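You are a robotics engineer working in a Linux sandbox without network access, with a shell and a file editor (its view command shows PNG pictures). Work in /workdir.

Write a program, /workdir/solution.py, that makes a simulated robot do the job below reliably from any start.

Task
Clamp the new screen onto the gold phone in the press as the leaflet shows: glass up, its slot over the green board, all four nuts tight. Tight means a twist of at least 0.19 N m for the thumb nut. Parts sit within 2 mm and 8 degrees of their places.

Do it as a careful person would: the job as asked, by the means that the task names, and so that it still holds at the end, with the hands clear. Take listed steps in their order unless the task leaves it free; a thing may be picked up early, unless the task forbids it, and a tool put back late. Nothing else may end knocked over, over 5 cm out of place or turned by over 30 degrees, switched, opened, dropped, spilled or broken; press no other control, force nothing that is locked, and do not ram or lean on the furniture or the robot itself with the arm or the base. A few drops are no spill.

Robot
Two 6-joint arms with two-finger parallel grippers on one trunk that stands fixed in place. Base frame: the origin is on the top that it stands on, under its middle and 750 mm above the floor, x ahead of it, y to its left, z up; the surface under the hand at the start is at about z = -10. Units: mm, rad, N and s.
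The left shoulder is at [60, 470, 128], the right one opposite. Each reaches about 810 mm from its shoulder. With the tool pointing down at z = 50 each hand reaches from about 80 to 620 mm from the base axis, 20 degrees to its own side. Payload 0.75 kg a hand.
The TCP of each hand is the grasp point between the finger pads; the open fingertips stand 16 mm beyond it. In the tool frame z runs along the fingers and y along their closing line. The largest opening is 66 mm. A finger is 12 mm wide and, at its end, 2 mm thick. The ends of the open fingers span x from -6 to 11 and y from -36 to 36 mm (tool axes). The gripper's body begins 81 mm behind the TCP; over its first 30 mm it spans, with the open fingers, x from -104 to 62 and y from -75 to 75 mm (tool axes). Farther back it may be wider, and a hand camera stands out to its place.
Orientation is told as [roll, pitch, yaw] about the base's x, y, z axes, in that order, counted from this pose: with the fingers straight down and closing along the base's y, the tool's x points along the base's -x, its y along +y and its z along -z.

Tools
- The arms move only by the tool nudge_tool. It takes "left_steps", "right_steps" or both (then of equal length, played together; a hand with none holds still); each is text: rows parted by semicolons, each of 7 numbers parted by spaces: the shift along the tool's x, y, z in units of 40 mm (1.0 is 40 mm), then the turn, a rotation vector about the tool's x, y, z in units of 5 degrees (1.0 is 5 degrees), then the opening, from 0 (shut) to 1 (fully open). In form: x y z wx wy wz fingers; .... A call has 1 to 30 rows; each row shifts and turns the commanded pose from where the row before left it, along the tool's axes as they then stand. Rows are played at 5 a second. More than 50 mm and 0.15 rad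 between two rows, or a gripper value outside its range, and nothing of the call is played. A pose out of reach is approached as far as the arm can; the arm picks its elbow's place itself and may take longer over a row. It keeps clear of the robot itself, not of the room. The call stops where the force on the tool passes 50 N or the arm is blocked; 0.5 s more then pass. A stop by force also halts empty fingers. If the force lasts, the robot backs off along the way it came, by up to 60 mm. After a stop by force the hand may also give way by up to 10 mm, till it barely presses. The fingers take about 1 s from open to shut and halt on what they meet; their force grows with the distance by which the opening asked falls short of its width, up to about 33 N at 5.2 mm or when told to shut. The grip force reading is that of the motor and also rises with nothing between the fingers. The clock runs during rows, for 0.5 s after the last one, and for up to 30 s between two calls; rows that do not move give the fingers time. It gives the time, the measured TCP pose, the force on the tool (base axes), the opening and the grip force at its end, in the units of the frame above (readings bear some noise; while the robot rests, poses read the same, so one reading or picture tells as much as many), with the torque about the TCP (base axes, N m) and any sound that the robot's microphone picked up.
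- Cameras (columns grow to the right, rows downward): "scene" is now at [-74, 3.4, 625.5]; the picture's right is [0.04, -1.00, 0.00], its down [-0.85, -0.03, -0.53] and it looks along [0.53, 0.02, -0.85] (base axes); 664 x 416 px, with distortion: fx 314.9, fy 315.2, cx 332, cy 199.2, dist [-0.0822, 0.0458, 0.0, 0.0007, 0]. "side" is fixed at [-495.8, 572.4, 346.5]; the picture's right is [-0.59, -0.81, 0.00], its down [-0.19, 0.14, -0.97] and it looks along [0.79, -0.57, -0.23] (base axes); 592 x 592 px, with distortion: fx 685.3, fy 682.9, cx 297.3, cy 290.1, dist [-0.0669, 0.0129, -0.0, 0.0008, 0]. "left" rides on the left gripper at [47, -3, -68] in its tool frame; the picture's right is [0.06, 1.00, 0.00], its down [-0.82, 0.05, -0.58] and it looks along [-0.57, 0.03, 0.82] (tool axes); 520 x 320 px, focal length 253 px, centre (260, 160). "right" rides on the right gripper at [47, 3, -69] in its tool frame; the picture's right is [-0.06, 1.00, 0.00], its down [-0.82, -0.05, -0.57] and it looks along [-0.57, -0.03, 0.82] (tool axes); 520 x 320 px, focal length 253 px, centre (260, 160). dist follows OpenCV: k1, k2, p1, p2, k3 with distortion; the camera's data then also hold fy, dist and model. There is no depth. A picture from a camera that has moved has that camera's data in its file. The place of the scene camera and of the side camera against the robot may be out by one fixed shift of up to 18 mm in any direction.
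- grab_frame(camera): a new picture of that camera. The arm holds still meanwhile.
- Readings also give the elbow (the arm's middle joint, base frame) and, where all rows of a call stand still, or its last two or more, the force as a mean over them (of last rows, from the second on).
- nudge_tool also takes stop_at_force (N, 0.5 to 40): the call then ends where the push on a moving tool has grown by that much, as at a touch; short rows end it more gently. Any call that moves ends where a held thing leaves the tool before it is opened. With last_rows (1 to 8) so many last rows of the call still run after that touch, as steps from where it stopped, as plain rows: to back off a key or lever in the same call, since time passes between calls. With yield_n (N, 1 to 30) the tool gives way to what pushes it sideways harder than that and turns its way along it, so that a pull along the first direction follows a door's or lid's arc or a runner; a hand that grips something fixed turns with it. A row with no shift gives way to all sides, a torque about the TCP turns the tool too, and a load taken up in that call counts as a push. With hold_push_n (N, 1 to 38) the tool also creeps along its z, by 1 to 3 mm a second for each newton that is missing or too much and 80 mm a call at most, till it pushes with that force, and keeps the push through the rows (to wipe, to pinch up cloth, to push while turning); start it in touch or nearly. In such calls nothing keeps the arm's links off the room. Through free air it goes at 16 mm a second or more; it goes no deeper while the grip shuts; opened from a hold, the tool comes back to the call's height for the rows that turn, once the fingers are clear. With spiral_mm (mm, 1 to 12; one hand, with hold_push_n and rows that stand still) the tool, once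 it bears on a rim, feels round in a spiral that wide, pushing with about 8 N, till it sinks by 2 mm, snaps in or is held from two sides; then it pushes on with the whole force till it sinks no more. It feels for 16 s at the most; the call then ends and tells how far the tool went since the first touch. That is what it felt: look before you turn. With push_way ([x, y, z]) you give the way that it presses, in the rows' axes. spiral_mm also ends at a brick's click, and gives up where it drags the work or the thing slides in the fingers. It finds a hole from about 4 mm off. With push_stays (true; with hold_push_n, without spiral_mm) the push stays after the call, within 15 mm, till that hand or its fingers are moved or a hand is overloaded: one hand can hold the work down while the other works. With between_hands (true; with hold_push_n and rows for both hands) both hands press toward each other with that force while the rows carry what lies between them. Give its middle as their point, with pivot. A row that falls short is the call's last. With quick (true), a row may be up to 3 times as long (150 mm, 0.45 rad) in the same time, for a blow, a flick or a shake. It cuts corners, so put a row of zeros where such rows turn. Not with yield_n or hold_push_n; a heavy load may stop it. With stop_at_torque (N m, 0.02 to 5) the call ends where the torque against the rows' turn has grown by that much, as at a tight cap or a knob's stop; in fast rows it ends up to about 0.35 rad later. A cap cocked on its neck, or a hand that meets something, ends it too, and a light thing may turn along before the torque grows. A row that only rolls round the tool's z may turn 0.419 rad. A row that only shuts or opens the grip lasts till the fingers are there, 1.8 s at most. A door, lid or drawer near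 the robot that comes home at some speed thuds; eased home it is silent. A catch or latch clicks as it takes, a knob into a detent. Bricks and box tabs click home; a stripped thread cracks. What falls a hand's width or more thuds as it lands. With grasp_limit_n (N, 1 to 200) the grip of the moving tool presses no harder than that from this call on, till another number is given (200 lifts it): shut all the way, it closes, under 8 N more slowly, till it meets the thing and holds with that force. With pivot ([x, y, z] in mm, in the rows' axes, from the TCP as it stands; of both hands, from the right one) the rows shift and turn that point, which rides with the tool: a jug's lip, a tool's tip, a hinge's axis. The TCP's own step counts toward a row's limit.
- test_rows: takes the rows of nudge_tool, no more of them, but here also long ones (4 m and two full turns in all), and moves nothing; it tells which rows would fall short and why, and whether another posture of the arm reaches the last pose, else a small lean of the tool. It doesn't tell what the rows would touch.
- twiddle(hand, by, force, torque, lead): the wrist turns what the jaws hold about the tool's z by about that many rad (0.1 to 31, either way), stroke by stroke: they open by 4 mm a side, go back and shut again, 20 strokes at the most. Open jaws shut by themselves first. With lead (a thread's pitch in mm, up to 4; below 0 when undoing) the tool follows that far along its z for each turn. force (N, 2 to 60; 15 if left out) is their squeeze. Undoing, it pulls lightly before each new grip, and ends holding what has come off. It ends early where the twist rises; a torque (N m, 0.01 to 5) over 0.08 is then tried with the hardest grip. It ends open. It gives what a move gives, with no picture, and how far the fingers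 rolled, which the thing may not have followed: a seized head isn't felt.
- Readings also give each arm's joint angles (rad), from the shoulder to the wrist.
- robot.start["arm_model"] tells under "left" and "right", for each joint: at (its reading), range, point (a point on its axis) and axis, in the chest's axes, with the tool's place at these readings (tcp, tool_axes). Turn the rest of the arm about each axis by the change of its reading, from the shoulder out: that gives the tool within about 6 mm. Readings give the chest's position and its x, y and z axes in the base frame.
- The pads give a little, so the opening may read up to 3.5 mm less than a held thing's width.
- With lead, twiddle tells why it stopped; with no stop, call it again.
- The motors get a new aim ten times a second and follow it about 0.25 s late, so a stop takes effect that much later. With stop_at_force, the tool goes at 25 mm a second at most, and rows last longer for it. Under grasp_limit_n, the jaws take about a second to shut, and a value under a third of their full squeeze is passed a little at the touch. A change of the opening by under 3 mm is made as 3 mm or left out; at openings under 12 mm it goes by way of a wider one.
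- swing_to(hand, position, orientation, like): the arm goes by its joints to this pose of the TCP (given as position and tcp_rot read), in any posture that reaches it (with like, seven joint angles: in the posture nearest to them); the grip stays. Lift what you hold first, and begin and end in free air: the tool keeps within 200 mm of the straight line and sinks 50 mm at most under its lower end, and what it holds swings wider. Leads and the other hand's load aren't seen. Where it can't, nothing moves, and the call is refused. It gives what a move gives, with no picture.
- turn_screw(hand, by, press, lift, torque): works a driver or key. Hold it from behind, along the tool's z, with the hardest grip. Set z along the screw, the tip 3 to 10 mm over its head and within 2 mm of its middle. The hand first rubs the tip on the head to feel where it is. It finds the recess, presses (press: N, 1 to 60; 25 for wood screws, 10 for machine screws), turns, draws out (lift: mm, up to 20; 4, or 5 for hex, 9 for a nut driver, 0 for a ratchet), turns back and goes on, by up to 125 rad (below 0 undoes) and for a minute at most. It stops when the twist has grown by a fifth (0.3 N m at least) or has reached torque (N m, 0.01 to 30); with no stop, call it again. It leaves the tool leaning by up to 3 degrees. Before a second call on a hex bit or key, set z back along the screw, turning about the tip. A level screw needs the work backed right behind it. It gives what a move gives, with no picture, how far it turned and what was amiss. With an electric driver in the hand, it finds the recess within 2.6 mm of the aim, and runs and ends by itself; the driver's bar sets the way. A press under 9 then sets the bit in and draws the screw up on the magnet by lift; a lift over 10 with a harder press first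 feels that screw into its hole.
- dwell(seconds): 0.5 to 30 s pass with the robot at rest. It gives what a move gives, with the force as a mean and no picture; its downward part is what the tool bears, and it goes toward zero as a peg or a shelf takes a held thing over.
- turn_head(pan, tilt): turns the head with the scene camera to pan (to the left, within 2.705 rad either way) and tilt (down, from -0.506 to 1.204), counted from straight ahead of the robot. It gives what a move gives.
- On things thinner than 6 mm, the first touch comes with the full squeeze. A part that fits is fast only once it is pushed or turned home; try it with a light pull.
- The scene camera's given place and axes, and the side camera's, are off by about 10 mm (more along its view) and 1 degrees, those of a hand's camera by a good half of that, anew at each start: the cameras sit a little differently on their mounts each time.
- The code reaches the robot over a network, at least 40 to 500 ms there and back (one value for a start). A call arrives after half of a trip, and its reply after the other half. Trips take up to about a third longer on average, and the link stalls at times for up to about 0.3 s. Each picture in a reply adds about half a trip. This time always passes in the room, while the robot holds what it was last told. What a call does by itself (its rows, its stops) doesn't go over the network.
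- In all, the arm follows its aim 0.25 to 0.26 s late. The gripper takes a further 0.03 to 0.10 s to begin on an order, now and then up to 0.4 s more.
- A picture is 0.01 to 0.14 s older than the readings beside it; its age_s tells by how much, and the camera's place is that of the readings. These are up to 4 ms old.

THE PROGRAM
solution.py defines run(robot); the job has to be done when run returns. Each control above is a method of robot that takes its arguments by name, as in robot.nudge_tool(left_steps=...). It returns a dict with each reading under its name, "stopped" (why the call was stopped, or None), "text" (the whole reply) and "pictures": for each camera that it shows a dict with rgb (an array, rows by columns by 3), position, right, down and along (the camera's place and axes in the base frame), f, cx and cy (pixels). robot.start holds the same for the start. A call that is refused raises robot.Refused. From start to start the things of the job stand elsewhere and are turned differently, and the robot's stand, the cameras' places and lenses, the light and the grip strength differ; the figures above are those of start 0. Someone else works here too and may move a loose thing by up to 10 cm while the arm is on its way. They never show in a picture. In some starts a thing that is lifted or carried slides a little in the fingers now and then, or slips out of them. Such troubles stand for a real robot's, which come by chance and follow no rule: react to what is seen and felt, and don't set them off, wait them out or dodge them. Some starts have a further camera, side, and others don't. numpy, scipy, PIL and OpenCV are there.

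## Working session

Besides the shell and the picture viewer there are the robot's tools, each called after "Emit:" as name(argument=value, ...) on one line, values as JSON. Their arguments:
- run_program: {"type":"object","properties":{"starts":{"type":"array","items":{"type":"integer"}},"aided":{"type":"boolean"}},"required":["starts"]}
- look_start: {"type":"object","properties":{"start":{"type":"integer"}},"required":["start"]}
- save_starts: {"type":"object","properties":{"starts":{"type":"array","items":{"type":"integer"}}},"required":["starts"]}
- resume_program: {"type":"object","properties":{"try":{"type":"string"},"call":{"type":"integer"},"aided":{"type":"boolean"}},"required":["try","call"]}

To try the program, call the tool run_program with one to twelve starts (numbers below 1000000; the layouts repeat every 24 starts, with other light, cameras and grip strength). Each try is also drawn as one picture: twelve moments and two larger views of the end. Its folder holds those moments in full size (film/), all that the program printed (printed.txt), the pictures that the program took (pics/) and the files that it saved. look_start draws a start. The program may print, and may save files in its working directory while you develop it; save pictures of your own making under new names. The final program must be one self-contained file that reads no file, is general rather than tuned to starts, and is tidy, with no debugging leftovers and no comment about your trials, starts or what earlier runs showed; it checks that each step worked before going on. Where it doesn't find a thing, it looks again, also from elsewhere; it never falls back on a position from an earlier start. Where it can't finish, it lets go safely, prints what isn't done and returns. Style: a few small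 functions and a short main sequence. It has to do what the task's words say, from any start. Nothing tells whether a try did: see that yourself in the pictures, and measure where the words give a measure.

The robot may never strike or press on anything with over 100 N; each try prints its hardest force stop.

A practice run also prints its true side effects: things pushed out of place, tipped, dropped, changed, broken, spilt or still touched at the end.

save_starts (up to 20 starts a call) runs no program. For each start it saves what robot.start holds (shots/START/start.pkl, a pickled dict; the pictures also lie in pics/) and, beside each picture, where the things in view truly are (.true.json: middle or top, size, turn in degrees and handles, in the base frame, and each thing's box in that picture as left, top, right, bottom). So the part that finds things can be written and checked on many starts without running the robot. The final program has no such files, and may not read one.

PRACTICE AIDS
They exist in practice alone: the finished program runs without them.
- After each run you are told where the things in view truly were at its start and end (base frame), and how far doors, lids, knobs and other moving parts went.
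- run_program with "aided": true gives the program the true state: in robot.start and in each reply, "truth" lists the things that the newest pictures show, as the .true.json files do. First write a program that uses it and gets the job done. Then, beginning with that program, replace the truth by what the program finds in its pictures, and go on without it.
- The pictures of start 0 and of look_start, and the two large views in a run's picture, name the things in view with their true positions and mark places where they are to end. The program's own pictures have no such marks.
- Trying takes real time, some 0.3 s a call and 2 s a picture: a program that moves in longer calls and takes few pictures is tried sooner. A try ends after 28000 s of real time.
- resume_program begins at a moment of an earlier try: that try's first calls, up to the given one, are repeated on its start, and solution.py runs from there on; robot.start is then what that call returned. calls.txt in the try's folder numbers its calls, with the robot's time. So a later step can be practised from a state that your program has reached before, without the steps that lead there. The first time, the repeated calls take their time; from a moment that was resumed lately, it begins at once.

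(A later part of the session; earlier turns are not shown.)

```bash
cd /workdir && cat src/d_world.py src/e_plan.py
```

```text
# ---------------------------------------------------------------- the bench

SEATS = {"peg": [level((x, y, DECK - 9)) for x, y in HOLES],
         **{part: [level((0, 0, DECK + height))] for part, height in STACK.items()},
         "bar": [level((x, 0, DECK + 28.6), pi / 2) for x in (31, -31)],
         "washer": [level((x, y, DECK + 38.8)) for x, y in STUDS],
         "nut": [level((x, y, DECK + 52)) for x, y in STUDS]}
COUNTS = {"phone": 1, "screen": 1, "pad": 1, "bar": 2, "tray": 1, "plate": 1, "nut": 4, "peg": 6, "washer": 4}
SWEEP = {"right": [(390, -430, 0), (190, -570, -0.6), (230, -450, 0), (390, -250, 0), (230, -250, 0),
                   (30, -200, -0.4), (60, -200, 1.5), (110, -50, 0), (250, -50, 0), (390, -50, 0)],
         "left": [(390, 310, 0), (230, 310, 0), (70, 300, -0.3), (60, 250, -1.5), (110, 130, 0),
                  (250, 130, 0), (390, 130, 0)]}


class Thing:
    """A thing's pose, and the doubt about it."""

    def __init__(self, kind, scale, frame):
        self.kind, self.scale, self.frame, self.quality = kind, scale, frame, 1
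        self.part, self.shape = kind.split()[-1], scaled(kind, scale)
        self.body, self.posture = body(kind) * scale, np.eye(4) if kind == self.part else sized(TOPPLED, scale)
        self.forget()

    def forget(self):
        self.frame = level(self.frame[:3, 3], 0 if self.kind in ROUNDS else bearing(self.frame[:, 0]))
        height, slant = 4 if self.part == "peg" else 1.5, 0.15 if self.kind == "toppled peg" else 0.003
        self.doubt = spread(4, 4, height, 0.003, slant, 0.06)

    def refit(self, view, slop):
        """Moves the pose to where a view shows the thing, if it does; gives the share of edges met."""
        doubt = self.doubt + spread(0.3, 0.3, 0.3, 0.002, 0.002, 0.003)
        frame, share, doubt = view.fit(self.shape, self.frame, doubt, slop)
        if share < 0.55:
            return 0
        self.frame, self.doubt = frame, doubt
        return share

    def shown(self, view):
        return (view.read(view.free, view.pixels(self.points())) > 0.99).mean()

    def points(self):
        return apply(self.frame, self.body)

    def solid(self):
        low, high = self.body.min(0) * (1, 1, 0), self.body.max(0)
        return solid(self.frame, low, high, high[0] if self.kind in ROUNDS else 0)

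    def overlaps(self, other):
        """Whether two sightings claim the same place; a peg may well be on top of a washer."""
        if {self.part, other.part} == {"peg", "washer"}:
            return False
        middle = np.array([(*self.frame[:2, 3], other.frame[2, 3])])
        return gaps(middle, [other.solid()])[0] < (10 if self.part == other.part == "peg" else 4)


def solid(frame, low, high, rounding=0.0):
    """An obstacle: a box between two corners in a frame, its upright edges rounded."""
    half = np.subtract(high, low) / 2 - (rounding, rounding, 0)
    return inv(frame @ pose(np.add(low, high) / 2)), half, rounding


def post(frame, x, y, radius, height):
    return solid(frame, (x - radius, y - radius, 0), (x + radius, y + radius, height), radius)


def gaps(points, solids):
    """How near a cloud of points comes to each of these obstacles."""
    frames, halves, roundings = (np.array(column) for column in zip(*solids))
    x, y, z = np.moveaxis(abs(frames[:, :3, :3] @ points.T + frames[:, :3, 3:]) - halves[..., None], 1, 0)
    return np.maximum(np.hypot(np.maximum(x, 0), np.maximum(y, 0)) - roundings[:, None], z).min(1)


class Bench:
    """The robot, and what it knows of the press and of the loose things around it."""

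    def __init__(self, robot):
        self.robot, self.arms = robot, [Arm(robot, "right"), Arm(robot, "left")]
        for arm in self.arms:
            park(arm, -5)
            measure_mount(arm)
        fit = calibrate(robot, self.arms)
        self.scale, self.table, self.press = fit.scale, fit.press[2, 3], Thing("press", fit.scale, fit.press)
        self.active = self.holder = self.load = None
        self.seen, self.fitted, self.cradle = [], [], []
        self.leaflet, self.corner = self.find_leaflet(), self.find_corner(self.arms[0])

    def find_leaflet(self):
        view = scene_view(self.robot)
        frame = view.fit(self.press.shape, self.press.frame,
                         spread(10, 10, 14, 0.015, 0.015, 0.015), 25, view.camera)[0]
        view.camera = self.press.frame @ inv(frame) @ view.camera
        for guess in likely_poses(view, "leaflet", self.scale, self.floor, 12, 3):
            leaflet = Thing("leaflet", self.scale, guess)
            if leaflet.refit(view, 12):
                return leaflet
        raise Trouble("the leaflet is not in view")

    def find_corner(self, arm):
        """The table's far right corner, where two walls meet."""
        arm.move(level((300, -380, self.table + 230), -0.5))
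        view, shape = arm.look(), scaled("corner", 1)
        x, y, yaws = block(range(560, 900, 12), range(-950, -450, 12), np.linspace(-0.3, 0.3, 25)).T
        guess = view.match(shape, np.array([0, 0, 2000]), np.c_[x, y, self.floor(x, y)], yaws, 12)[0][0]
        return view.fit(shape, guess, spread(10, 10, 0.1, 0.001, 0.001, 0.05), 15)[0]

    def see_press(self, view):
        """Takes the press's pose from a view, if it shows it near where it was."""
        return self.press.refit(view.without(thing.points() for thing in self.placed()), 5)

    def find_press(self):
        """Looks for the press from above, in case it has been moved; gives the view that shows it."""
        old = self.press.frame
        arm = min(self.arms, key=lambda arm: norm(arm.outward(old)))
        shifts = block(range(-130, 131, 5), range(-130, 131, 5), np.linspace(-0.8, 0.8, 27))
        places, yaws = old[:3, 3] + shifts * (1, 1, 0), bearing(old[:, 0]) + shifts[:, 2]
        self.use(arm)
        arm.opening = FULL_OPENING
        for swing in (0, 0.8, -0.8):
            arm.travel(arm.viewpoint(old[:3, 3], 200, 50, swing), self.table + CLEAR)
            view = arm.look()
            self.press.frame = view.match(self.press.shape, apply(inv(old), view.eye), places, yaws, 4)[0][0]
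            self.press.forget()
            if self.see_press(view) > 0.7:
                return view
        self.press.frame = old
        raise Trouble("the press was not found again")

    def seated(self, view, part, seat):
        """Whether a view shows a part on this seat of the press."""
        thing = Thing(part, self.scale, self.press.frame @ seat)
        thing.doubt[2, 2] = 0.1 if part == "peg" else 2
        return thing.refit(view, 5) and norm((thing.frame - self.press.frame @ seat)[:3, 3]) < 4

    def take_stock(self):
        """Looks at the press anew: where it is, which holes have pegs, and what lies on and around it."""
        view = self.find_press()
        if self.missing("bar") == COUNTS["bar"]:
            holes = [sized(seat, self.scale) for seat in SEATS["peg"]]
            self.fitted = ([("peg", seat) for seat in holes if self.seated(view, "peg", seat)]
                           + [(part, seat) for part, seat in self.fitted if part != "peg"])
        self.update(view)

    def use(self, arm):
        """Clears the table's middle of the other arm."""
        if self.active not in (None, arm):
            park(self.active, self.table)
        self.active = arm

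    def placed(self):
        return [Thing(kind, self.scale, self.press.frame @ seat) for kind, seat in self.fitted]

    def missing(self, part):
        return COUNTS[part] - sum(kind == part for kind, _ in self.fitted)

    def loose(self, wanted=None):
        """The best sightings that agree with each other and with the number of parts in the kit."""
        chosen = []
        for part in COUNTS:
            rivals = [thing for thing in self.seen if thing.part == part]
            room = len(chosen) + self.missing(part)
            for thing in sorted(rivals, key=lambda rival: 0.1 * (rival.kind != part) - rival.quality):
                if len(chosen) < room and not any(map(thing.overlaps, chosen)):
                    chosen.append(thing)
        return [thing for thing in chosen if wanted in (None, thing.part)]

    def fixtures(self):
        table, size = level((0, 0, self.table)), self.scale
        found = [post(table, 0, 0, 64, 15), post(table, 0, 0, 50, 105), post(table, 0, 0, 32, 600),
                 solid(self.leaflet.frame @ SLOPE, (0, -222 * size, -150), (330, 222 * size, 3)), self.press.solid(),
                 solid(self.corner, (-900, -300, 0), (0, 20, 700)), solid(self.corner, (-15, 0, 0), (300, 1500, 700))]
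        for y in (-470, 470):
            found += [solid(np.eye(4), (-167, y - 110, -30), (167, y + 110, 0)),
                      post(np.eye(4), 60, y, 100, 18), post(np.eye(4), 60, y, 70, 160)]
        found += [post(self.press.frame, x * size, y * size, 4.3, STUD_TOP * size) for x, y in STUDS]
        return found + self.cradle

    def room(self, points):
        return gaps(points, self.fixtures()).min()

    def solids(self, without=None):
        things = self.loose() + [thing for thing in self.placed() if thing.kind == "peg"]
        return self.fixtures() + [thing.solid() for thing in things if thing is not without]

    def floor(self, x, y):
        """The height of the table, the press or its stack at these places."""
        heights = np.full(x.shape, self.table)
        for thing in [self.press] + [thing for thing in self.placed() if thing.kind in STACK]:
            local = apply(inv(thing.frame), np.stack([x, y, heights], -1))
            heights[(abs(local) < thing.body.max(0))[..., :2].all(-1)] = thing.points()[:, 2].max()
        return heights

    def sightings(self, view, kind):
        step, count = (5, 3) if kind in SLABS else (2, 8)
        lift = HOLDER * (kind == "screen" and not self.cradle)
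        taken = [thing for thing in self.placed() if thing.kind in kind]
        for guess in likely_poses(view, kind, self.scale, lambda x, y: self.floor(x, y) + lift, step, count):
            thing = Thing(kind, self.scale, guess)
            thing.quality = thing.refit(view, step) * contrast(view, thing.shape, thing.frame)
            clear = self.room(thing.points().mean(0)[None]) > 0
            if thing.quality > 0.35 and clear and not any(map(thing.overlaps, taken)):
                yield thing

    def update(self, view):
        """Takes in what a view shows of the loose things, and drops those that are gone."""
        self.leaflet.forget()
        self.leaflet.refit(view, 15)
        view = view.without([self.leaflet.points()])
        for kind in [part for part in COUNTS if self.missing(part)] + ["toppled peg"] * bool(self.missing("peg")):
            fresh = list(self.sightings(view, kind))
            for thing in [thing for thing in self.seen if thing.kind == kind]:
                again = max((new for new in fresh if apart(thing.frame, new.frame) < 12),
                            key=lambda new: new.quality, default=None)
                fresh = [new for new in fresh if apart(thing.frame, new.frame) >= 12]
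                if again and again.quality > thing.quality - 0.1:
                    thing.frame, thing.doubt, thing.quality = again.frame, again.doubt, again.quality
                elif not again and thing.shown(view) > 0.9 and apart(thing.frame, view.camera) < 0.7 * view.eye[2]:
                    self.seen.remove(thing)
            self.seen += fresh

    def take(self, thing):
        """Notes that a thing has left its place; the screen leaves its cradle there."""
        self.seen = [other for other in self.seen if not other.overlaps(thing)]
        if thing.kind == "screen" and not self.cradle:
            self.cradle = [solid(thing.frame, (-58, -25, -HOLDER), (58, 25, 0))]

    def survey(self):
        """Looks over the whole table, from those stations that are clear of the walls."""
        self.seen = []
        for arm in self.arms:
            self.use(arm)
            arm.grip(FULL_OPENING)
            for x, y, yaw in SWEEP[arm.name]:
                station = arm.within_reach(level((x, y, self.table + 210), yaw) @ pose(turn=(0, 0.15, 0)))
                if self.room(apply(station, GRIPPER)) > 5:
                    arm.travel(station, self.table + CLEAR)
                    self.update(arm.look())


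# ---------------------------------------------------------------- choosing how to move a part

WIDTHS = {"peg": 11.6, "washer": 20, "nut": 26, **{kind: size[1] for kind, size in SLABS.items()}}
PITCHES = [0, -0.15, -0.3, 0.3, -0.45, 0.45, -0.6, 0.6, -0.72, 0.72]
OVER_PEGS, OVER_STUDS = 45, 82
Move = namedtuple("Move", "cost arm thing style pick goals")


def hand_cloud(opening):
    fingers = [finger_corners(opening, side, up) for side in (1, -1) for up in range(0, 66, 8)]
    middles = [(corners[:2] + corners[:1:-1]) / 2 for corners in fingers]
    return np.vstack([GRIPPER, *fingers, *middles])


def opening_for(thing):
    return min(WIDTHS[thing.part] * thing.scale + 12, FULL_OPENING)


def variants(part, frame):
    """The poses in which a part looks as it does in this one."""
    count = 24 if part in ROUNDS else 1 if part == "screen" else 2
    return [frame @ level((0, 0, 0), 2 * pi * index / count) for index in range(count)]


def grasps(thing, pitch, shift):
    """The hand's poses at which it takes a thing with its fingers so pitched, and so far off the middle."""
    heights = {"peg": 17 * thing.scale, "toppled peg": 3 - 4 * abs(pitch), "screen": -1.5, "plate": 2, "bar": 3.5}
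    height = heights.get(thing.kind, 0) + 6 * abs(np.sin(pitch))
    middle = thing.frame @ pose((4 if thing.kind == "toppled peg" else shift, 0, height))
    tilt = pose(turn=(0, pitch, 0)) @ pose((2.5 + 3 * np.tan(pitch) * (thing.kind != "peg"), 0, 0))
    return [frame @ tilt for frame in variants("peg" if thing.kind in ROUNDS else "slab", middle)]


def ranked(bench, arm, hands, opening, solids, height):
    """Yields the cost and pose of those hand poses that are clear and in reach, the easiest first."""
    cloud, costed = hand_cloud(opening), []
    for hand in hands:
        over = raised(hand, max(bench.table + height - hand[2, 3], 10))
        span = max(norm(arm.outward(hand)), norm(arm.outward(over)))
        if span < SPAN:
            points = apply(hand, cloud)
            room = np.r_[gaps(points, solids), points[:len(GRIPPER), 2].min() - bench.table]
            roll = wrapped(bearing(np.cross(hand[:3, 1], (0, 0, 1))) - bearing(arm.outward(hand)))
            cost = 8 * np.exp(-room / 3).sum() + 0.25 * abs(roll) + max(0, span - 555) / 20
            costed += [(cost + 3 * np.arccos(min(hand[2, 2], 1)), hand, over)] * int(room.min() > 0.5)
    for cost, hand, over in sorted(costed, key=lambda entry: entry[0]):
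        if arm.reaches(hand) and arm.reaches(over):
            yield cost, hand


def ways_to_put(bench, arm, thing, grip, goals):
    solids = bench.solids(without=thing)
    return ranked(bench, arm, [goal @ inv(grip) for goal in goals], opening_for(thing), solids, OVER_STUDS)


def best_move(bench, things, goals):
    """The easiest way to take one of these things to one of these poses with a single grasp."""
    best = Move(np.inf, *[None] * 5)
    for shift, pitch, arm, thing in product((0, 35, -35), PITCHES, bench.arms, things):
        if 3 * abs(pitch) + abs(shift) / 5 < best.cost and (thing.kind in SLABS or not shift):
            hands, solids = grasps(thing, pitch, shift), bench.solids(without=thing)
            picks = ranked(bench, arm, hands, opening_for(thing), solids, OVER_PEGS)
            for cost, pick in islice(picks, 1 if thing.kind in ROUNDS else 2):
                cost += abs(shift) / 5 + 0.3 * (arm is not bench.active) + 4 * (1 - thing.quality)
                if cost < best.cost:
                    grip = inv(pick) @ thing.frame @ thing.posture
                    cost += next(ways_to_put(bench, arm, thing, grip, goals), [np.inf])[0]
                if cost < best.cost:
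                    best = Move(cost, arm, thing, (pitch, shift), pick, goals)
    return best


def free_spots(bench, kind):
    """Yields a part at empty places of the table, those nearest to the press first."""
    solids = bench.solids()
    places = sorted(block(range(130, 480, 35), range(-350, 280, 35), bench.table),
                    key=lambda place: norm(place - bench.press.frame[:3, 3]))
    for place, yaw in product(places, [0] if kind in ROUNDS else np.arange(8) * pi / 4):
        spot = Thing(kind, bench.scale, level(place, yaw))
        if gaps(np.vstack([spot.points(), (spot.points() + place) / 2]), solids).min() > 28:
            yield spot


def next_move(bench, things, goals):
    """A move to the goal, or else to a place on the table from which the goal is easier to reach."""
    for group in ([thing for thing in things if thing.kind == "toppled peg"], things):
        best = best_move(bench, group, goals)
        if best.cost < 12:
            return best
    alike = [thing for thing in things if thing.kind == things[0].kind]
    for spot in islice(free_spots(bench, alike[0].kind), 40):
        onward = best_move(bench, [spot], goals).cost
        if onward < 12:
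            move = best_move(bench, alike, variants(spot.part, spot.frame @ spot.posture))
            if move.cost + onward + 2 < best.cost:
                return move
    if best.arm is None:
        raise Trouble("no grasp takes a %s to its place" % things[0].part)
    return best
```

```bash
cd /workdir && cat src/f_act.py src/g_nuts.py src/h_job.py; cat x_dev.py; cat dev mk ed.py
```

```text
# ---------------------------------------------------------------- handling parts

CARRY = 100
DRIFT = 0.9  # a hand that is pushed down strays away from its shoulder
SQUEEZE = {"screen": 12, "pad": 8, "phone": 20}


def above(bench, arm, frame):
    """The nearest pose over this one at which the hand and its load clear the low things."""
    cloud = GRIPPER if bench.load is None else np.vstack([GRIPPER, bench.load.points()])
    lowest = min(frame[2, 3], apply(frame, cloud)[:, 2].min())
    return arm.within_reach(raised(frame, max(0, bench.table + CARRY - lowest)))


def carry(bench, arm, target):
    """Takes the hand to a place above a pose, over the low things and round the tall ones."""
    bench.use(arm)
    cloud = np.vstack([hand_cloud(arm.width)] + ([bench.load.points()] if bench.load else []))
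    ends = [above(bench, arm, frame) for frame in (arm.hand, target)]
    round_about = [arm.within_reach(level((260, end[1, 3], end[2, 3]), bearing(end[:, 0]))) for end in ends]

    def room(way):
        path, solids = [arm.posture(way[0])], bench.fixtures()
        with suppress(Trouble):
            for frame in way[1:]:
                path += arm.route(path[-1], frame, 35)
            return min(gaps(apply(arm.forward(joints + arm.offsets)[0], cloud), solids).min() for joints in path)
        return -np.inf

    arm.move(*max([ends, [ends[0], *round_about, ends[1]]], key=lambda way: min(room(way), 12) - len(way)))


def aim(arm, target, point, tolerance):
    """Brings a point of the hand's frame over its place at the target."""
    for _ in range(6):
        miss = norm((apply(target, point) - apply(arm.hand, point))[:2])
        if miss < tolerance:
            break
        if miss > 4:
            arm.move(at_height(target, arm.hand[2, 3]))
        else:
            arm.trim(target, point)


class Load:
    """A part in a hand."""

    def __init__(self, arm, thing, grip):
        self.arm, self.thing, self.part, self.grip = arm, thing, thing.part, grip
        self.slide = spread(2, 0.3, {"pad": 0.1, "washer": 0.3}.get(self.part, 1), 0.005, 0.02, 0.005)
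        self.doubt = self.slide / (4 if self.part == "peg" else 1)

    @property
    def frame(self):
        return self.arm.hand @ self.grip

    def points(self):
        return apply(self.grip, body(self.part) * self.thing.scale)

    def fit(self, view, doubt, slop, swivel=0.0):
        """Fits the part's outline near its last place; the rubber pad is narrower in the grip."""
        hand, kind = self.arm.hand, "shaded washer" if self.part == "washer" else self.part
        guess = hand @ pose(turn=(0, swivel, 0)) @ self.grip
        return max((view.fit(scaled(kind, self.thing.scale * np.array([1, width, 1])), guess, doubt, slop, hand)
                    for width in ((0.97, 0.985, 0.955, 1) if kind == "pad" else (1,))), key=lambda fit: fit[1])

    def look(self):
        """Follows the part where it has slid or swivelled in the fingers; gives the view past it."""
        view = self.arm.look()
        if not holds(self.arm, self.thing):
            raise Trouble("the %s is not in the hand" % self.part)
        fits = [self.fit(view, self.doubt, 2 * self.doubt[0, 0] ** 0.5)]
        if fits[0][1] < 0.85:
            fits += [self.fit(view, self.slide, 4), self.fit(view, 9 * self.slide, 12)]
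        if fits[0][1] < 0.5 and self.part == "peg":
            fits += [self.fit(view, spread(2, 0.3, 2, 0.005, 0.15, 0.005), 3, swivel)
                     for swivel in (0.3, -0.3, 0.6, -0.6, 0.9, -0.9)]
        frame, share, doubt = max(fits, key=lambda fit: fit[1] + 0.15 * (fit is fits[0]))
        if share > 0.6:
            self.grip, self.doubt = inv(self.arm.hand) @ frame, doubt + self.slide / 25
        return view.without([apply(self.arm.hand, self.points())])


def holds(arm, thing):
    return abs(arm.width + 1.5 - WIDTHS[thing.part] * thing.scale) < 4


def pick(bench, move):
    arm, thing = move.arm, move.thing

    def target():
        return min(grasps(thing, *move.style), key=lambda hand: norm((hand - move.pick)[:3, :3]))

    arm.opening = FULL_OPENING
    behind = above(bench, arm, move.pick @ pose((-35 * (thing.part in SLABS), 0, 0)))
    carry(bench, arm, behind if bench.room(apply(behind, hand_cloud(FULL_OPENING))) > 12 else move.pick)
    bench.update(arm.look())
    if thing not in bench.loose() or apart(target(), move.pick) > 10:
        raise Trouble("the %s is not where it was" % thing.part)
    arm.opening = opening_for(thing)
    top = thing.points()[:, 2].max() + 6
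    arm.move(above(bench, arm, target()), at_height(target(), max(bench.table + OVER_PEGS, top + 25)))
    arm.move(at_height(target(), top))
    if not thing.refit(arm.look(), 4):
        bench.seen.remove(thing)
        raise Trouble("the %s is not where it was" % thing.part)
    aim(arm, target(), (0, 0, 0), 0.8 if thing.part in STACK else 1.5)
    arm.push(at_height(arm.hand, target()[2, 3] - 1))
    thing.refit(arm.look(), 3)
    aim(arm, target(), (0, 0, 0), 1.5)
    grip = inv(target()) @ thing.frame @ thing.posture
    grip[[0, 2], 3] = (inv(arm.hand) @ thing.frame @ thing.posture)[[0, 2], 3]
    arm.grip(0, grasp_limit_n=SQUEEZE.get(thing.part, 200))
    bench.take(thing)
    bench.load = Load(arm, thing, grip)
    arm.move(raised(arm.hand, 25))
    bench.load.look()


def lower(arm, height):
    """Lowers the hand to a height with a gentle push; tells whether it got there."""
    start = arm.hand
    for beyond in (2.5, 4.5, 6.5):
        if arm.hand[2, 3] > height:
            arm.push(at_height(start, height - beyond))
        if arm.support > 8 or arm.stopped:
            break
    return arm.hand[2, 3] <= height


def release(bench):
    load, bench.load = bench.load, None
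    load.arm.ease()
    load.arm.grip(opening_for(load.thing))
    load.arm.move(at_height(load.arm.hand, bench.table + OVER_STUDS))
    load.arm.grip(FULL_OPENING)


def confirm(bench, part, seat):
    """Makes sure that a part lies on its seat, with further looks from above if need be."""
    arm, place = bench.active, apply(bench.press.frame, seat[:3, 3])
    for swing in (None, 0, 0.9, -0.9):
        if swing is not None:
            arm.travel(arm.viewpoint(place, 125, 40, swing), bench.table + CARRY + 15)
        view = arm.look()
        bench.see_press(view)
        if bench.seated(view, part, seat):
            return bench.fitted.append((part, seat))
    raise Trouble("the %s does not lie on its seat" % part)


def fit_in(bench, seats):
    """Puts the part in the hand onto one of these seats, which are given in the press's frame."""
    load, arm, part = bench.load, bench.load.arm, bench.load.part
    planned = next(ways_to_put(bench, arm, load.thing, load.grip, bench.press.frame @ seats), None)
    if planned is None:
        raise Trouble("the %s lies too far off in the hand" % part)
    seat = min(seats, key=lambda seat: norm(bench.press.frame @ seat @ inv(load.grip) - planned[1]))

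    def target():
        return bench.press.frame @ seat @ inv(load.grip)

    depth = (DECK if part == "peg" else DECK + 27 if part in STACK else STUD_TOP) * bench.scale - seat[2, 3]
    carry(bench, arm, target())
    bench.press.forget()
    if not bench.see_press(load.look()) and part not in STACK:
        raise Trouble("the press is not where it was")
    arm.move(raised(target(), max(depth + 18, bench.table + OVER_STUDS - 5 - target()[2, 3])))
    for _ in range(6):
        arm.move(raised(target(), depth + 4))
        if not bench.see_press(load.look()):
            raise Trouble("the press is not where it was")
        short = apply(level((0, 0, 0), bearing(arm.outward(target()))), (-DRIFT, 0, 0))
        aim(arm, pose(short) @ target(), load.grip[:3, 3], 0.7 if part == "peg" else 1)
        for height in np.linspace(depth - 1.2, 2, int(depth // 15) + 2):
            if not lower(arm, target()[2, 3] + max(0, load.grip[2, 3]) + height):
                break
        if part == "peg":
            load.look()
        off = inv(bench.press.frame @ seat) @ load.frame
        if off[2, 2] < 0.97:
            raise Trouble("the %s has turned in the fingers" % part)
        if off[2, 3] < max(3.5, depth - 9) and norm(off[:2, 3]) < 4:
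            release(bench)
            return confirm(bench, part, seat)
        arm.move(raised(arm.hand, 12))
    raise Trouble("the %s does not go in" % part)


def set_down(bench, goals):
    """Puts the part in the hand on the table at one of these poses, if it can."""
    load, arm = bench.load, bench.load.arm
    for _, target in ways_to_put(bench, arm, load.thing, load.grip, goals):
        carry(bench, arm, target)
        arm.move(raised(target, 15))
        lower(arm, target[2, 3])
        release(bench)
        bench.update(arm.look())
        return True
    return False


# ---------------------------------------------------------------- turning the nuts

STROKE = 5.38
TIGHT = 0.32


def sweep(nut):
    """The space that a hand needs to turn this nut."""
    tiers = [(50, 0, 50), (88, 50, 85), (128, 85, 165), (80, 165, 300)]
    return [solid(nut.frame, (-reach, -reach, low), (reach, reach, high), reach) for reach, low, high in tiers]


def hold_down(bench, arm, nuts):
    """Keeps the light press from turning, by a push on a corner that is clear of the next nuts."""
    if bench.holder is arm and gaps(apply(arm.hand, hand_cloud(0)), sweep(nuts[0])).min() > -8:
        return
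    let_up(bench)
    corners = apply(bench.press.frame, block((-77, 77), (-46, 46), DECK + 10) * bench.scale)
    hands = [pose(corner, (tilt * np.cos(way), tilt * np.sin(way), 0)) @ level((0, 0, 0), yaw) for corner, tilt, way, yaw
             in product(corners, (0.4, 0.65, 0.85), np.arange(12) * pi / 6, np.arange(8) * pi / 4)]
    solids = bench.solids() + [thing.solid() for thing in bench.placed() if thing.kind != "peg"]
    hand = next((hand for count in range(min(len(nuts), 3), 0, -1)
                 for cost, hand in ranked(bench, arm, hands, 0, sum(map(sweep, nuts[:count]), solids), CARRY)
                 if cost < 7 or count == 1), None)
    if hand is None:
        raise Trouble("there is no room to hold the press")
    arm.opening = 0
    carry(bench, arm, hand)
    arm.move(raised(hand, 25))
    bench.holder, bench.active = arm, None
    arm.push(raised(hand, -10))
    arm.play([arm.joints + arm.lead] * 8, hold_push_n=12, push_stays=True,
             push_way=(-(arm.hand @ inv(TIPS))[2, :3]).tolist())
    if arm.support < 7 or abs(arm.hand[2, 3] - bench.table - DECK) > 7:
        raise Trouble("the hand does not bear on the press")


def let_up(bench):
    arm, bench.holder = bench.holder, None
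    if arm:
        bench.use(arm)
        arm.move(raised(arm.hand, 70))


def reach_round(bench, arm, nut):
    """Lowers the open hand round a nut, with the wrist's axis along its stud."""
    def target():
        return raised(level(nut.frame[:3, 3], bearing(arm.outward(nut.frame))), 1)

    arm.opening = opening_for(nut)
    carry(bench, arm, target())
    arm.move(raised(target(), 19))
    nut.forget()
    if not nut.refit(arm.look(), 8):
        raise Trouble("a nut is not on its stud")
    aim(arm, target(), (0, 0, 0), 1.5)
    arm.push(at_height(arm.hand, target()[2, 3]))
    arm.ease()


def wind_back(arm, nut):
    return opening_for(nut) + 2, arm.side * arm.joints[5] - STROKE / 2


def run_down(arm, nut):
    """Spins a nut down to its washer with a light grip."""
    for _ in range(6):
        arm.turn(wind_back(arm, nut), (0, min(5 * nut.scale, STROKE)), grasp_limit_n=8)
        if arm.stopped or not holds(arm, nut):
            raise Trouble("the fingers lost a nut")
        nut.frame = raised(nut.frame, -nut.scale)
        if arm.torque > 0.25:
            break


def tighten(arm, nut):
    """Turns a nut in ever shorter steps till it twice takes the full twist beyond the wrist's friction."""
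    twists = [0]
    for _ in range(8):
        arm.turn(wind_back(arm, nut))
        backward = arm.torque
        arm.turn((arm.opening, 0.1))
        friction = (arm.torque - backward) / 2
        while arm.side * arm.joints[5] > 0.6 - STROKE / 2:
            arm.turn((0, np.clip(3 * (TIGHT - twists[-1]), 0.15, 0.2 if arm.opening else 0.8)), grasp_limit_n=200)
            if arm.stopped or not holds(arm, nut):
                raise Trouble("the fingers lost a nut")
            twists.append(arm.torque - friction)
            if np.mean(twists[-2:]) > TIGHT:
                return
    raise Trouble("a nut does not get tight")


def turn_nuts(bench):
    """Brings all nuts down before any is tightened, so that the bars stay level, and then goes over them again."""
    nuts = sorted((thing for thing in bench.placed() if thing.kind == "nut"), key=lambda nut: nut.frame[1, 3])
    near, far = sorted(bench.arms, key=lambda arm: norm(arm.outward(bench.press.frame)))
    turners = {nut: far if norm(near.outward(nut.frame)) > max(norm(far.outward(nut.frame)), 565) else near
               for nut in nuts}
    for work in (run_down, tighten, tighten):
        for index, nut in enumerate(nuts):
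            arm = turners[nut]

            def attempt():
                hold_down(bench, far if arm is near else near, [later for later in nuts[index:] if turners[later] is arm])
                reach_round(bench, arm, nut)
                work(arm, nut)
                arm.grip(opening_for(nut))
                arm.move(above(bench, arm, arm.hand))

            persist(bench, attempt)
        nuts = nuts[::-1][work is tighten:]
    let_up(bench)


# ---------------------------------------------------------------- the job

def free_seats(bench, part):
    """The poses on the press that are open to a part; the screen's slot goes over the phone's board."""
    if part == "screen":
        return np.array([raised(dict(bench.fitted)["phone"], 8 * bench.scale)])
    seats = [sized(seat, bench.scale) for seat in SEATS[part]]
    return np.array([variant for seat in seats for variant in variants(part, seat)
                     if all(kind != part or apart(seat, taken) > 1 for kind, taken in bench.fitted)])


def install(bench):
    """Takes the next part to the press, by way of a free place on the table if no single grasp will do."""
    part = next(filter(bench.missing, SEATS))
    seats = free_seats(bench, part)
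    for _ in range(3):
        if not bench.loose(part):
            bench.survey()
        if not bench.loose(part):
            raise Trouble("no loose %s is in view" % part)
        goals = bench.press.frame @ seats
        move = next_move(bench, bench.loose(part), goals)
        pick(bench, move)
        if move.goals is goals:
            return fit_in(bench, seats)
        if not set_down(bench, move.goals):
            break
    raise Trouble("the %s cannot be brought to the press" % part)


def let_go(bench):
    """Lays down what a hand holds, and takes both hands clear of the work."""
    if bench.load and bench.load.arm.width > 3:
        kind = "toppled peg" if bench.load.part == "peg" and bench.load.grip[2, 2] < 0.8 else bench.load.part
        any(set_down(bench, variants(spot.part, spot.frame @ spot.posture)) for spot in free_spots(bench, kind))
    bench.load = None
    if bench.active:
        bench.active.grip(bench.active.width + 12)
        bench.active.move(above(bench, bench.active, bench.active.hand))
    let_up(bench)


def persist(bench, step):
    """Does a step; after a mishap it looks over the bench anew and tries again."""
    for _ in range(6):
        try:
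            return step()
        except Trouble as trouble:
            print("Looking again: %s." % trouble)
            let_go(bench)
            bench.take_stock()
    return step()


def run(robot):
    bench = None
    try:
        bench = Bench(robot)
        while any(map(bench.missing, SEATS)):
            persist(bench, lambda: install(bench))
        turn_nuts(bench)
        print("The screen is clamped and all four nuts are tight.")
    except (Trouble, robot.Refused) as trouble:
        left = [part for part in SEATS if bench is None or bench.missing(part)]
        print("Not done, since %s. Parts left to fit: %s. The nuts are not all tight." % (trouble, ", ".join(left) or "none"))
    if bench:
        with suppress(Trouble, robot.Refused):
            let_go(bench)
            bench.use(None)


import pickle, time, os, sys, traceback
np.set_printoptions(suppress=True,precision=1,linewidth=170)
CFG=dict(stop=99,resume=None,verbose=1,surveyonly=0)
#CFG
TR=open('trace.txt','w'); _print=print; CALLS=[]
def print(*a,quiet=False):
    _print(*a,file=TR,flush=True)
    if not quiet: _print(*a)
LOG=[]; T0=time.time(); G={}
class Proxy:
    def __init__(s,r,start=None): s.r=r; s.n=0; s.start=start or r.start; s.Refused=r.Refused
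    def __getattr__(s,k):
        def f(**a):
            s.n+=1; o=getattr(s.r,k)(**a); G.update(clock=o['clock'],reply=o) if o.get('clock') else 0; CALLS.append((s.n,k,a,{x:y for x,y in o.items() if x not in('pictures','truth')}))
            if o.get('stopped'): print('   !! stopped',s.n,k,o['stopped'])
            if 'sound' in o['text'].lower(): print('   !! sound',s.n,[l for l in o['text'].split('\n') if 'sound' in l.lower()])
            if o.get('truth'): G['truth']=o['truth']
            return o
        return f
def err(a,b): return np.r_[(a-b)[:3,3],twist(a@inv(b))[3:]*57.3]
def wrap(owner,name,after=None,before=None):
    old=owner[name] if isinstance(owner,dict) else getattr(owner,name)
    def new(*a,**k):
        if before: before(*a,**k)
        o=old(*a,**k)
        if after: after(o,*a,**k)
        return o
    owner.__setitem__(name,new) if isinstance(owner,dict) else setattr(owner,name,new)
def V(*a):
    print('     ',G['robot'].n,*a,quiet=True)
def _look(v,arm,*a):
    G['views']=G.get('views',0)+1
    v.rec=dict(n=G['robot'].n,arm=arm.name,pic=dict(G['pic'],rgb=cv2.imencode('.jpg',np.uint8(G['pic']['rgb']),[1,97])[1]),hand=arm.hand,mount=arm.mount,width=arm.width,by=sys._getframe(2).f_code.co_name,fits=[]); LOG.append(v.rec)
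wrap(Arm,'snap',lambda o,arm:G.update(pic=o)); wrap(Arm,'look',_look)
def _push(o,arm,*t,**k):
    G.setdefault('moves',[]).append(dict(n=G['robot'].n,arm=arm.name,j0=G['j0'],l0=G['l0'],goal=arm.posture(t[-1]),j=arm.joints,lead=o,err=err(arm.hand,t[-1]),by=sys._getframe(2).f_code.co_name))
    V(sys._getframe(2).f_code.co_name,'z%.1f'%(t[-1][2,3]-G['bench'].table) if 'bench' in G else '',err(arm.hand,t[-1]),'F',np.array(G['reply'][arm.name+'_wrist_force']))
wrap(Arm,'push',_push,lambda arm,*t,**k:G.update(j0=arm.joints,l0=arm.lead))
wrap(Arm,'trim',lambda o,arm,t,p:V('trim',G['m0'],'->',(apply(arm.hand,p)-apply(t,p))[:2]),lambda arm,t,p:G.update(m0=(apply(arm.hand,p)-apply(t,p))[:2]))
wrap(Arm,'grip',lambda o,arm,*a,**k:V('grip',arm.width,G['reply'][arm.name+'_grasp_force']))
def _refit(o,t,view,*a):
    by=sys._getframe(2).f_code.co_name
    if by!='sightings' and t.kind!='leaflet':
        if t.kind!='press': G['last']=t
        V('refit',t.kind,'%.2f'%o,err(t.frame,G['f0']),'z%.1f'%(t.frame[2,3]-G['bench'].table)); view.rec['fits'].append((t.kind,t.frame,o))
wrap(Thing,'refit',_refit,lambda t,*a:G.update(f0=t.frame))
def _lfit(o,l,view,*a): G.setdefault('lf',[]).append(o[1])
def _llook(o,l):
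    V('load',' '.join('%.2f'%x for x in G['lf']),l.grip[:3,3],'pitch %.1f'%np.degrees(np.arctan2(l.grip[0,2],l.grip[2,2]))); o.rec['fits'].append((l.thing.part,l.frame,max(G['lf'])))
    if l.__dict__.setdefault('g0',l.grip) is not l.grip and norm((l.g0-l.grip)[:3,3])>2 or max(G['lf'])<=.6: print('   slid?',G['robot'].n,l.part,(l.grip-l.g0)[:3,3],'%.2f'%max(G['lf']),quiet=True)
    l.g0=l.grip; G['lf']=[]
wrap(Load,'fit',_lfit); wrap(Load,'look',_llook)
wrap(globals(),'next_move',lambda m,b,t,g:print('  ',G['robot'].n,m.thing.kind,m.thing.frame[:2,3].round(),'q%.2f'%m.thing.quality,m.arm.name,m.style,'cost %.1f'%m.cost,'' if m.goals is g else 'RELAY %s'%m.goals[0][:2,3],quiet=m.goals is g))
def _tr(s,*a):
    f=sys._getframe(1).f_code.co_name
    if f not in('solve','sight_press'): print('   TROUBLE',G['robot'].n,f)
Trouble.__init__=_tr
def dump(b):
    return dict(n=b.robot.n,start={k:v for k,v in b.robot.start.items() if k!='pictures'},arms=[{k:v for k,v in vars(a).items() if k not in('robot','reply')} for a in b.arms],active=b.active and b.arms.index(b.active),
        press=b.press.frame,seen=[(t.kind,t.frame,t.quality) for t in b.seen],rest={k:v for k,v in vars(b).items() if k not in('robot','arms','active','press','seen','load','holder','leaflet')},leaflet=b.leaflet.frame)
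def restore(S,robot):
    b=Bench.__new__(Bench); b.cradle=[]; b.load=b.holder=None; vars(b).update(S['rest']); b.fitted=list(b.fitted); b.robot=robot; b.arms=[]
    for d in S['arms']:
        a=Arm.__new__(Arm); vars(a).update(d); a.robot=robot; b.arms.append(a)
    b.active=None if S['active'] is None else b.arms[S['active']]; b.press=Thing('press',b.scale,S['press']); b.seen=[]; b.leaflet=Thing('leaflet',b.scale,S['leaflet'])
    for k,F,q in S['seen']:
        t=Thing(k,b.scale,F); t.quality=q; b.seen.append(t)
    return b
STATES=[]
class Halt(Exception): pass
def _inst(b):
    G['bench']=b; part=next(filter(b.missing,SEATS),'nuts')
    STATES.append(dump(b))
    if len(b.fitted)>=CFG['stop']: raise Halt
    print('step',len(b.fitted),part,'call',b.robot.n,'t %.0f'%(time.time()-T0),quiet=True)
wrap(globals(),'install',None,_inst); wrap(globals(),'turn_nuts',None,_inst)
def _conf(o,b,part,seat):
    e=inv(b.press.frame@level(seat[:3,3]))@G['last'].frame; G.setdefault('conf',[]).append('%s%.1f'%(part[:2],norm(e[:2,3]))); V('CONFIRM',part,e[:3,3])
wrap(globals(),'confirm',_conf)
wrap(Arm,'turn',lambda o,arm,*a,**k:V('turn','%.2f'%a[-1][1],'roll %.2f'%arm.joints[5],'T',arm.torque,'w',arm.width,'z%.1f'%(arm.hand[2,3]-G['bench'].table),arm.hand[:2,3]))
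wrap(globals(),'hold_down',lambda o,b,arm,n:V('HOLD',arm.name,arm.hand[:3,3],arm.hand[:3,2],arm.support,'t %.0f'%(time.time()-T0),G['clock']))
wrap(Bench,'survey',lambda o,b:print('survey',b.robot.n,'s %.3f'%b.scale,b.press.frame[:3,3],b.corner[:2,3].round(),'%.1f'%np.degrees(bearing(b.corner[:,0])),' '.join('%s%.2f'%(t.kind[:3],t.quality) for t in b.loose() if t.quality<.8),len(b.loose())),lambda b:G.update(bench=b))
_run=run
def run(robot):
    G['robot']=robot=Proxy(robot)
    try:
        if CFG['resume']:
            S=[s for s in pickle.load(open(CFG['resume'][0],'rb'))['states'] if s['n']==CFG['resume'][1]][0]
            robot.n=S['n']; robot.start=S['start']; G['bench']=b=restore(S,robot)
            exec(CFG.get('fix',''))
            globals()['Bench']=lambda r:b
        _run(robot)
    except Halt: pass
    except Exception: print(traceback.format_exc()[-900:])
    print('end: fitted',len(G['bench'].fitted) if 'bench' in G else None,'call',robot.n,'t %.0f cpu %.0f'%(time.time()-T0,time.process_time()),' '.join(G.get('conf',[])))
    pickle.dump(dict(log=LOG,calls=CALLS,states=STATES,moves=G.get('moves'),scale=G['bench'].scale if 'bench' in G else 1),open('log.pkl','wb'))
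#!/bin/bash
# ./dev "stop=3,verbose=2" [extra.py]: solution.py with the development harness
cd /workdir; sed "s|^#CFG|CFG.update($1)|" x_dev.py > /tmp/x_dev.py; ./mk /tmp/x_dev.py $2
#!/bin/bash
# ./mk [extra files]: solution.py = src/*.py + extra
cd /workdir; cat src/*.py "$@" > solution.py; python -c "import ast;ast.parse(open('solution.py').read())" && wc -l solution.py
def sub(p,a,b):
    p=__import__('glob').glob('/workdir/src/'+p+'*')[0] if len(p)==1 else p
    s=open(p).read(); assert s.count(a)==1,(p,a,s.count(a)); open(p,'w').write(s.replace(a,b))
def between(p,a,b,new):
    p=__import__('glob').glob('/workdir/src/'+p+'*')[0] if len(p)==1 else p
    s=open(p).read(); i=s.index(a); j=s.index(b,i+1) if b else len(s); open(p,'w').write(s[:i]+new+s[j:])
```

```bash
cd /workdir && sed -n 236,282p src/a_core.py; cat vl.py zoom.py; ls runs | tail -14; ls runs/029_start4
```

```text
        self.log = np.log(self.rgb)
        self.camera = camera
        self.focal = np.array([picture["f"], picture.get("fy", picture["f"])])
        self.centre = np.array([picture["cx"], picture["cy"]]) - 0.5
        self.lens = picture.get("dist", (0, 0))
        self.free = np.zeros(self.rgb.shape[:2], np.float32)
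        self.free[2:-2, 2:-2] = 1

    @property
    def eye(self):
        return self.camera[:3, 3]

    def pixels(self, points):
        local = apply(inv(self.camera), points)
        flat = local[..., :2] / np.maximum(local[..., 2:], 1)
        square = np.minimum((flat ** 2).sum(-1, keepdims=True), 2)
        return flat * (1 + self.lens[0] * square + self.lens[1] * square ** 2) * self.focal + self.centre

    @staticmethod
    def read(image, pixels):
        """The image's values at these pixels; zero outside it."""
        spots = np.float32(pixels).reshape(-1, 2)
        padded = np.resize(spots, (len(spots) // 512 + 1, 512, 2))
        values = cv2.remap(image, padded, None, cv2.INTER_LINEAR).reshape(-1, *image.shape[2:])
        return values[:len(spots)].reshape(pixels.shape[:-1] + image.shape[2:])

    def without(self, bodies):
        """This view, with what lies behind these convex bodies left out of all fits."""
        view = copy(self)
        view.free = self.free.copy()
        for points in bodies:
            hull = cv2.convexHull(np.int32(np.clip(self.pixels(points), -9999, 9999)))
            cv2.fillConvexPoly(view.free, hull, 0)
            cv2.polylines(view.free, [hull], True, 0, 7)
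        return view

    def edge_gaps(self, spots, normals, colours, reach):
        """How far along each normal an edge lies, which spots are in view and which have an edge."""
        steps = np.arange(-reach - 1, reach + 1.1, 0.5)
        strip = self.read(self.rgb, spots[:, None] + steps[:, None] * normals[:, None])
        slope = (strip[:, :-2] - strip[:, 2:]) / (strip.mean(1, keepdims=True) + 1)
        strength, steps = np.einsum("nsc,nc->ns", slope, colours), steps[1:-1]
        low, mid, high = strength[:, :-2], strength[:, 1:-1], strength[:, 2:]
        peaks = mid * (mid >= low) * (mid >= high) * np.exp(-0.5 * (steps[1:-1] / reach) ** 2)
        best = np.arange(len(spots)), peaks.argmax(1)
        shift = (low - high)[best] / np.minimum((low - 2 * mid + high)[best], -1e-9) / 4
        gaps = steps[1:-1][best[1]] + np.clip(shift, -0.5, 0.5)
# python vl.py RUN_START n0 n1 [cols] [k]: views of a log with their fits
from t_load import *
import sys
def load(name): return pickle.load(open(glob.glob(f'runs/{name}*/log.pkl')[0],'rb'))
def recview(l):
    l=dict(l,pic=dict(l['pic'],rgb=cv2.imdecode(l['pic']['rgb'],1))); return mkview(l)
def show(l,scale,k=1):
    v=recview(l); o=draw(v,[(scaled(kind,scale),F,(0,255,0) if q else (0,0,255)) for kind,F,q in l['fits']],k)
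    o=cv2.rotate(o,cv2.ROTATE_180); cv2.putText(o,'%d %s %s'%(l['n'],l['by'],' '.join('%s%.2f'%(f[0][:3],f[2] or 0) for f in l['fits'])),(3,14),0,.5,(0,255,255),1); return o
if __name__=='__main__':
    D=load(sys.argv[1]); a=sys.argv[2:]
    sel=[int(x) for x in a[0].split(',')] if ',' in a[0] or '-' not in a[0] else range(int(a[0].split('-')[0]),int(a[0].split('-')[1])+1)
    k=float(a[2]) if len(a)>2 else 1
    mont([show(l,D['scale'],k) for l in D['log'] if l['n'] in sel],'v/a.png',int(a[1]) if len(a)>1 else 3,rot=False)
# python zoom.py RUN n,n,n cols k half: crops around the fitted thing
from vl import *
D=load(sys.argv[1]); sel=[int(x) for x in sys.argv[2].split(',')]; k=int(sys.argv[4]); h=int(sys.argv[5]); out=[]
for l in D['log']:
    if l['n'] in sel:
        v=recview(l); kind,F,q=l['fits'][0]
        c=v.pixels(apply(F,np.array([[0,0,5.]])))[0]
        for fits in ([],[(scaled(kind,D['scale']),F,(0,255,0))]):
            o=draw(v,fits,k); o=cv2.getRectSubPix(o,(2*h*k,2*h*k),(float(c[0]*k),float(c[1]*k))); out.append(cv2.rotate(o,cv2.ROTATE_180))
mont(out,'v/a.png',int(sys.argv[3]),rot=False)
027_start0
028_start0
029_start0
029_start1
029_start10
029_start11
029_start12
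029_start2
029_start3
029_start4
029_start6
029_start7
029_start8
029_start9
calls.txt
film
film.png
log.pkl
pics
printed.txt
solution.py
trace.txt
```

```bash
cd /workdir && for s in 1 6; do echo "=== $s"; grep -v TROUBLE runs/029_start$s/printed.txt | cut -c1-160 | head -30; done; grep -n "^step" runs/029_start1/trace.txt | head -12
```

```text
=== 1
survey 86 s 1.054 [ 211.1 -215.5   -2.2] [ 792. -752.] 4.7 was0.55 21
Looking again: the peg does not lie on its seat.
Looking again: the peg is not where it was.
Looking again: the peg is not where it was.
Looking again: the peg is not where it was.
   328 toppled peg [233. 245.] q0.51 left (-0.15, 0) cost 3.9 RELAY [ 178.9 -105. ]
Looking again: the peg is not where it was.
survey 373 s 1.054 [ 210.8 -214.8   -2.3] [ 792. -752.] 4.7 peg0.58 16
Looking again: the peg is not where it was.
Looking again: the peg is not where it was.
Looking again: the peg is not where it was.
   397 toppled peg [253. 247.] q0.62 left (0, 0) cost 3.6 RELAY [ 178.9 -105. ]
Looking again: the peg is not where it was.
Not done, since the peg does not go in. Parts left to fit: peg, phone, screen, pad, plate, bar, washer, nut. The nuts are not all tight.
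end: fitted 5 call 489 t 958 cpu 143 pe0.4 pe0.3 pe0.4 pe0.1 pe0.6 pe3.4
=== 6
survey 87 s 0.948 [258.2 -41.7  -2.4] [ 770. -643.] 3.0  21
   !! stopped 233 nudge_tool stopped in row 1 (right hand): the force on the tool passed its limit at 50 N (the readings are from after the stop); the commanded
Looking again: the peg does not lie on its seat.
Looking again: the peg is not where it was.
Looking again: the peg is not where it was.
Looking again: the peg is not where it was.
   326 toppled peg [125. -66.] q0.70 right (0, 0) cost 2.0 RELAY [ 251. -140.]
   371 toppled peg [234. 364.] q0.52 left (-0.3, 0) cost 11.6 RELAY [ 251. -140.]
Looking again: the peg is not where it was.
Looking again: the peg is not where it was.
   393 toppled peg [233.  -5.] q0.78 right (0.3, 0) cost 14.1 RELAY [ 251. -140.]
Looking again: the peg is not where it was.
   399 toppled peg [232.  -5.] q0.71 right (-0.15, 0) cost 15.5 RELAY [ 251. -140.]
Looking again: the peg is not where it was.
Looking again: no grasp takes a peg to its place.
   409 toppled peg [232.  -5.] q0.74 right (-0.15, 0) cost 14.9 RELAY [ 251. -140.]
Looking again: the peg is not where it was.
   415 toppled peg [233.  -5.] q0.76 right (0.3, 0) cost 14.4 RELAY [ 251. -140.]
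Not done, since the peg is not where it was. Parts left to fit: peg, phone, screen, pad, plate, bar, washer, nut. The nuts are not all tight.
end: fitted 3 call 450 t 1085 cpu 182 pe0.3 pe0.3 pe0.5 pe0.2 pe0.6 pe0.1
25:step 0 peg call 49 t 75
74:step 1 peg call 110 t 296
128:step 0 peg call 156 t 352
156:step 1 peg call 181 t 384
185:step 2 peg call 208 t 413
200:step 2 peg call 214 t 428
247:step 3 peg call 263 t 489
274:step 4 peg call 287 t 523
289:step 4 peg call 293 t 539
318:step 5 peg call 321 t 581
333:step 5 peg call 328 t 601
350:step 5 peg call 336 t 629
```

```bash
cd /workdir && sed -n 74,128p runs/029_start1/trace.txt | cut -c1-150; python vl.py 029_start1 112-156 3 1
```

```text
step 1 peg call 110 t 296
   110 peg [ 406. -243.] q1.00 right (0, 0) cost 0.6 
      111 move z100.0 [-2.3  3.1 -4.2  0.4  0.9  0.2] F [-6.7 -5.  -1.2]
      113 move z67.9 [ 0.1 -0.2 -0.3  0.   0.1  0.3] F [0.6 1.4 3. ]
      114 move z42.9 [-0.2 -0.2 -0.8 -0.   0.2 -0.3] F [ 0.6 -0.4  2.3]
      115 refit peg 1.00 [-0.   0.2 -0.4 -0.  -0.1 -0.1] z-1.4
      116 pick z15.6 [ 0.9  0.7  0.2  0.2 -0.2  0. ] F [1.2 0.9 2.7]
      117 refit peg 0.96 [-0.1  0.1  0.6  0.2 -0.1 -0.8] z-0.8
      118 grip 11.0 32.8
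      119 move z40.4 [-0.3  0.3 -0.3 -0.   0.1  0. ] F [-0.3  1.  -5.3]
      120 load 0.92 [ -2.8   0.1 -17. ] pitch 0.0
      121 move z107.5 [ 1.  -1.9  1.   0.3 -0.3  0.3] F [ 5.8  4.4 -1. ]
      122 load 0.77 0.85 0.92 [ -2.9   0.2 -17. ] pitch 0.0
      122 refit press 0.97 [ 0.1 -0.3 -0.6 -0.   0.   0.1] z-0.2
      123 move z77.0 [-0.2  0.3 -0.5  0.1 -0.1 -0.1] F [1.  0.1 2.7]
      124 move z35.5 [ 0.1  0.6 -0.6  0.1 -0.  -0. ] F [1.3 2.5 2.9]
      125 load 0.92 [ -2.7   0.2 -17. ] pitch -0.1
      125 refit press 0.95 [-0.5  0.3 -0.  -0.   0.1 -0. ] z-0.2
      127 trim [1. 1.] -> [-0.2 -0.9]
      129 trim [-0.2 -0.9] -> [-0.3 -1. ]
      131 trim [-0.3 -1. ] -> [0.2 0.7]
      133 trim [0.2 0.7] -> [0.3 0.9]
      135 trim [0.3 0.9] -> [-1.4 -1.3]
      137 trim [-1.4 -1.3] -> [0.7 0.4]
      138 lower z27.7 [ 1.   1.6  2.5  0.3 -0.2  0.1] F [-0.4  1.2  3.8]
      139 lower z25.7 [ 0.7  1.   2.4  0.4 -0.3  0.1] F [0.7 0.9 3.3]
      140 lower z21.4 [-0.1  0.1  2.  -0.  -0.1 -0.1] F [-0.1  0.4  4.7]
      141 load 0.92 [ -2.7   0.2 -17. ] pitch -0.2
      143 grip 23.9 0.1
      144 move z82.0 [-0.2 -0.5  1.5  0.2 -0.2 -0. ] F [ 0.7  0.3 -3.9]
      145 grip 66.0 0.0
      146 refit press 0.97 [-0.3  0.7 -0.1 -0.   0.   0.4] z-0.3
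      146 refit peg 0.00 [0. 0. 0. 0. 0. 0.] z4.8
      147 move z129.9 [ 0.7  0.3  1.8  0.1 -0.1  0.1] F [5.2 5.4 1.1]
      148 refit press 0.99 [ 0.2 -0.1  0.   0.  -0.   0. ] z-0.3
      148 refit peg 0.00 [0. 0. 0. 0. 0. 0.] z4.9
      149 move z129.9 [-1.2  2.1 -1.1 -0.1  0.1  0.4] F [-6.3 -5.2 -2.4]
      150 refit press 0.94 [-0.2  0.1  0.   0.  -0.   0. ] z-0.3
      150 refit peg 0.00 [0. 0. 0. 0. 0. 0.] z4.9
      151 move z129.9 [ 0.4 -1.   0.8  0.3 -0.3  0.1] F [4.5 5.6 0.9]
      152 refit press 0.98 [ 0.1 -0.1  0.1  0.  -0.  -0. ] z-0.2
      152 refit peg 0.00 [0. 0. 0. 0. 0. 0.] z5.0
   TROUBLE 152 confirm
Looking again: the peg does not lie on its seat.
      153 grip 66.0 0.0
      154 move z130.6 [ 0.  0.  0. -0. -0.  0.] F [4.1 5.8 0.7]
      155 move z199.8 [ 0.3 -0.8  1.2  0.  -0.2  0.1] F [-1.1 -2.2 -3.9]
      156 refit press 0.98 [ 0.4  0.1  0.1  0.  -0.  -0. ] z-0.1
      156 refit peg 0.00 [0. 0. 0. 0. 0. 0.] z5.2
      156 refit peg 0.00 [0. 0. 0. 0. 0. 0.] z5.2
      156 refit peg 0.00 [0. 0. 0. 0. 0. 0.] z5.2
      156 refit peg 0.00 [0. 0. 0. 0. 0. 0.] z5.2
      156 refit peg 0.00 [0. 0. 0. 0. 0. 0.] z5.2
      156 refit peg 0.00 [0. 0. 0. 0. 0. 0.] z5.2
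step 0 peg call 156 t 352
```

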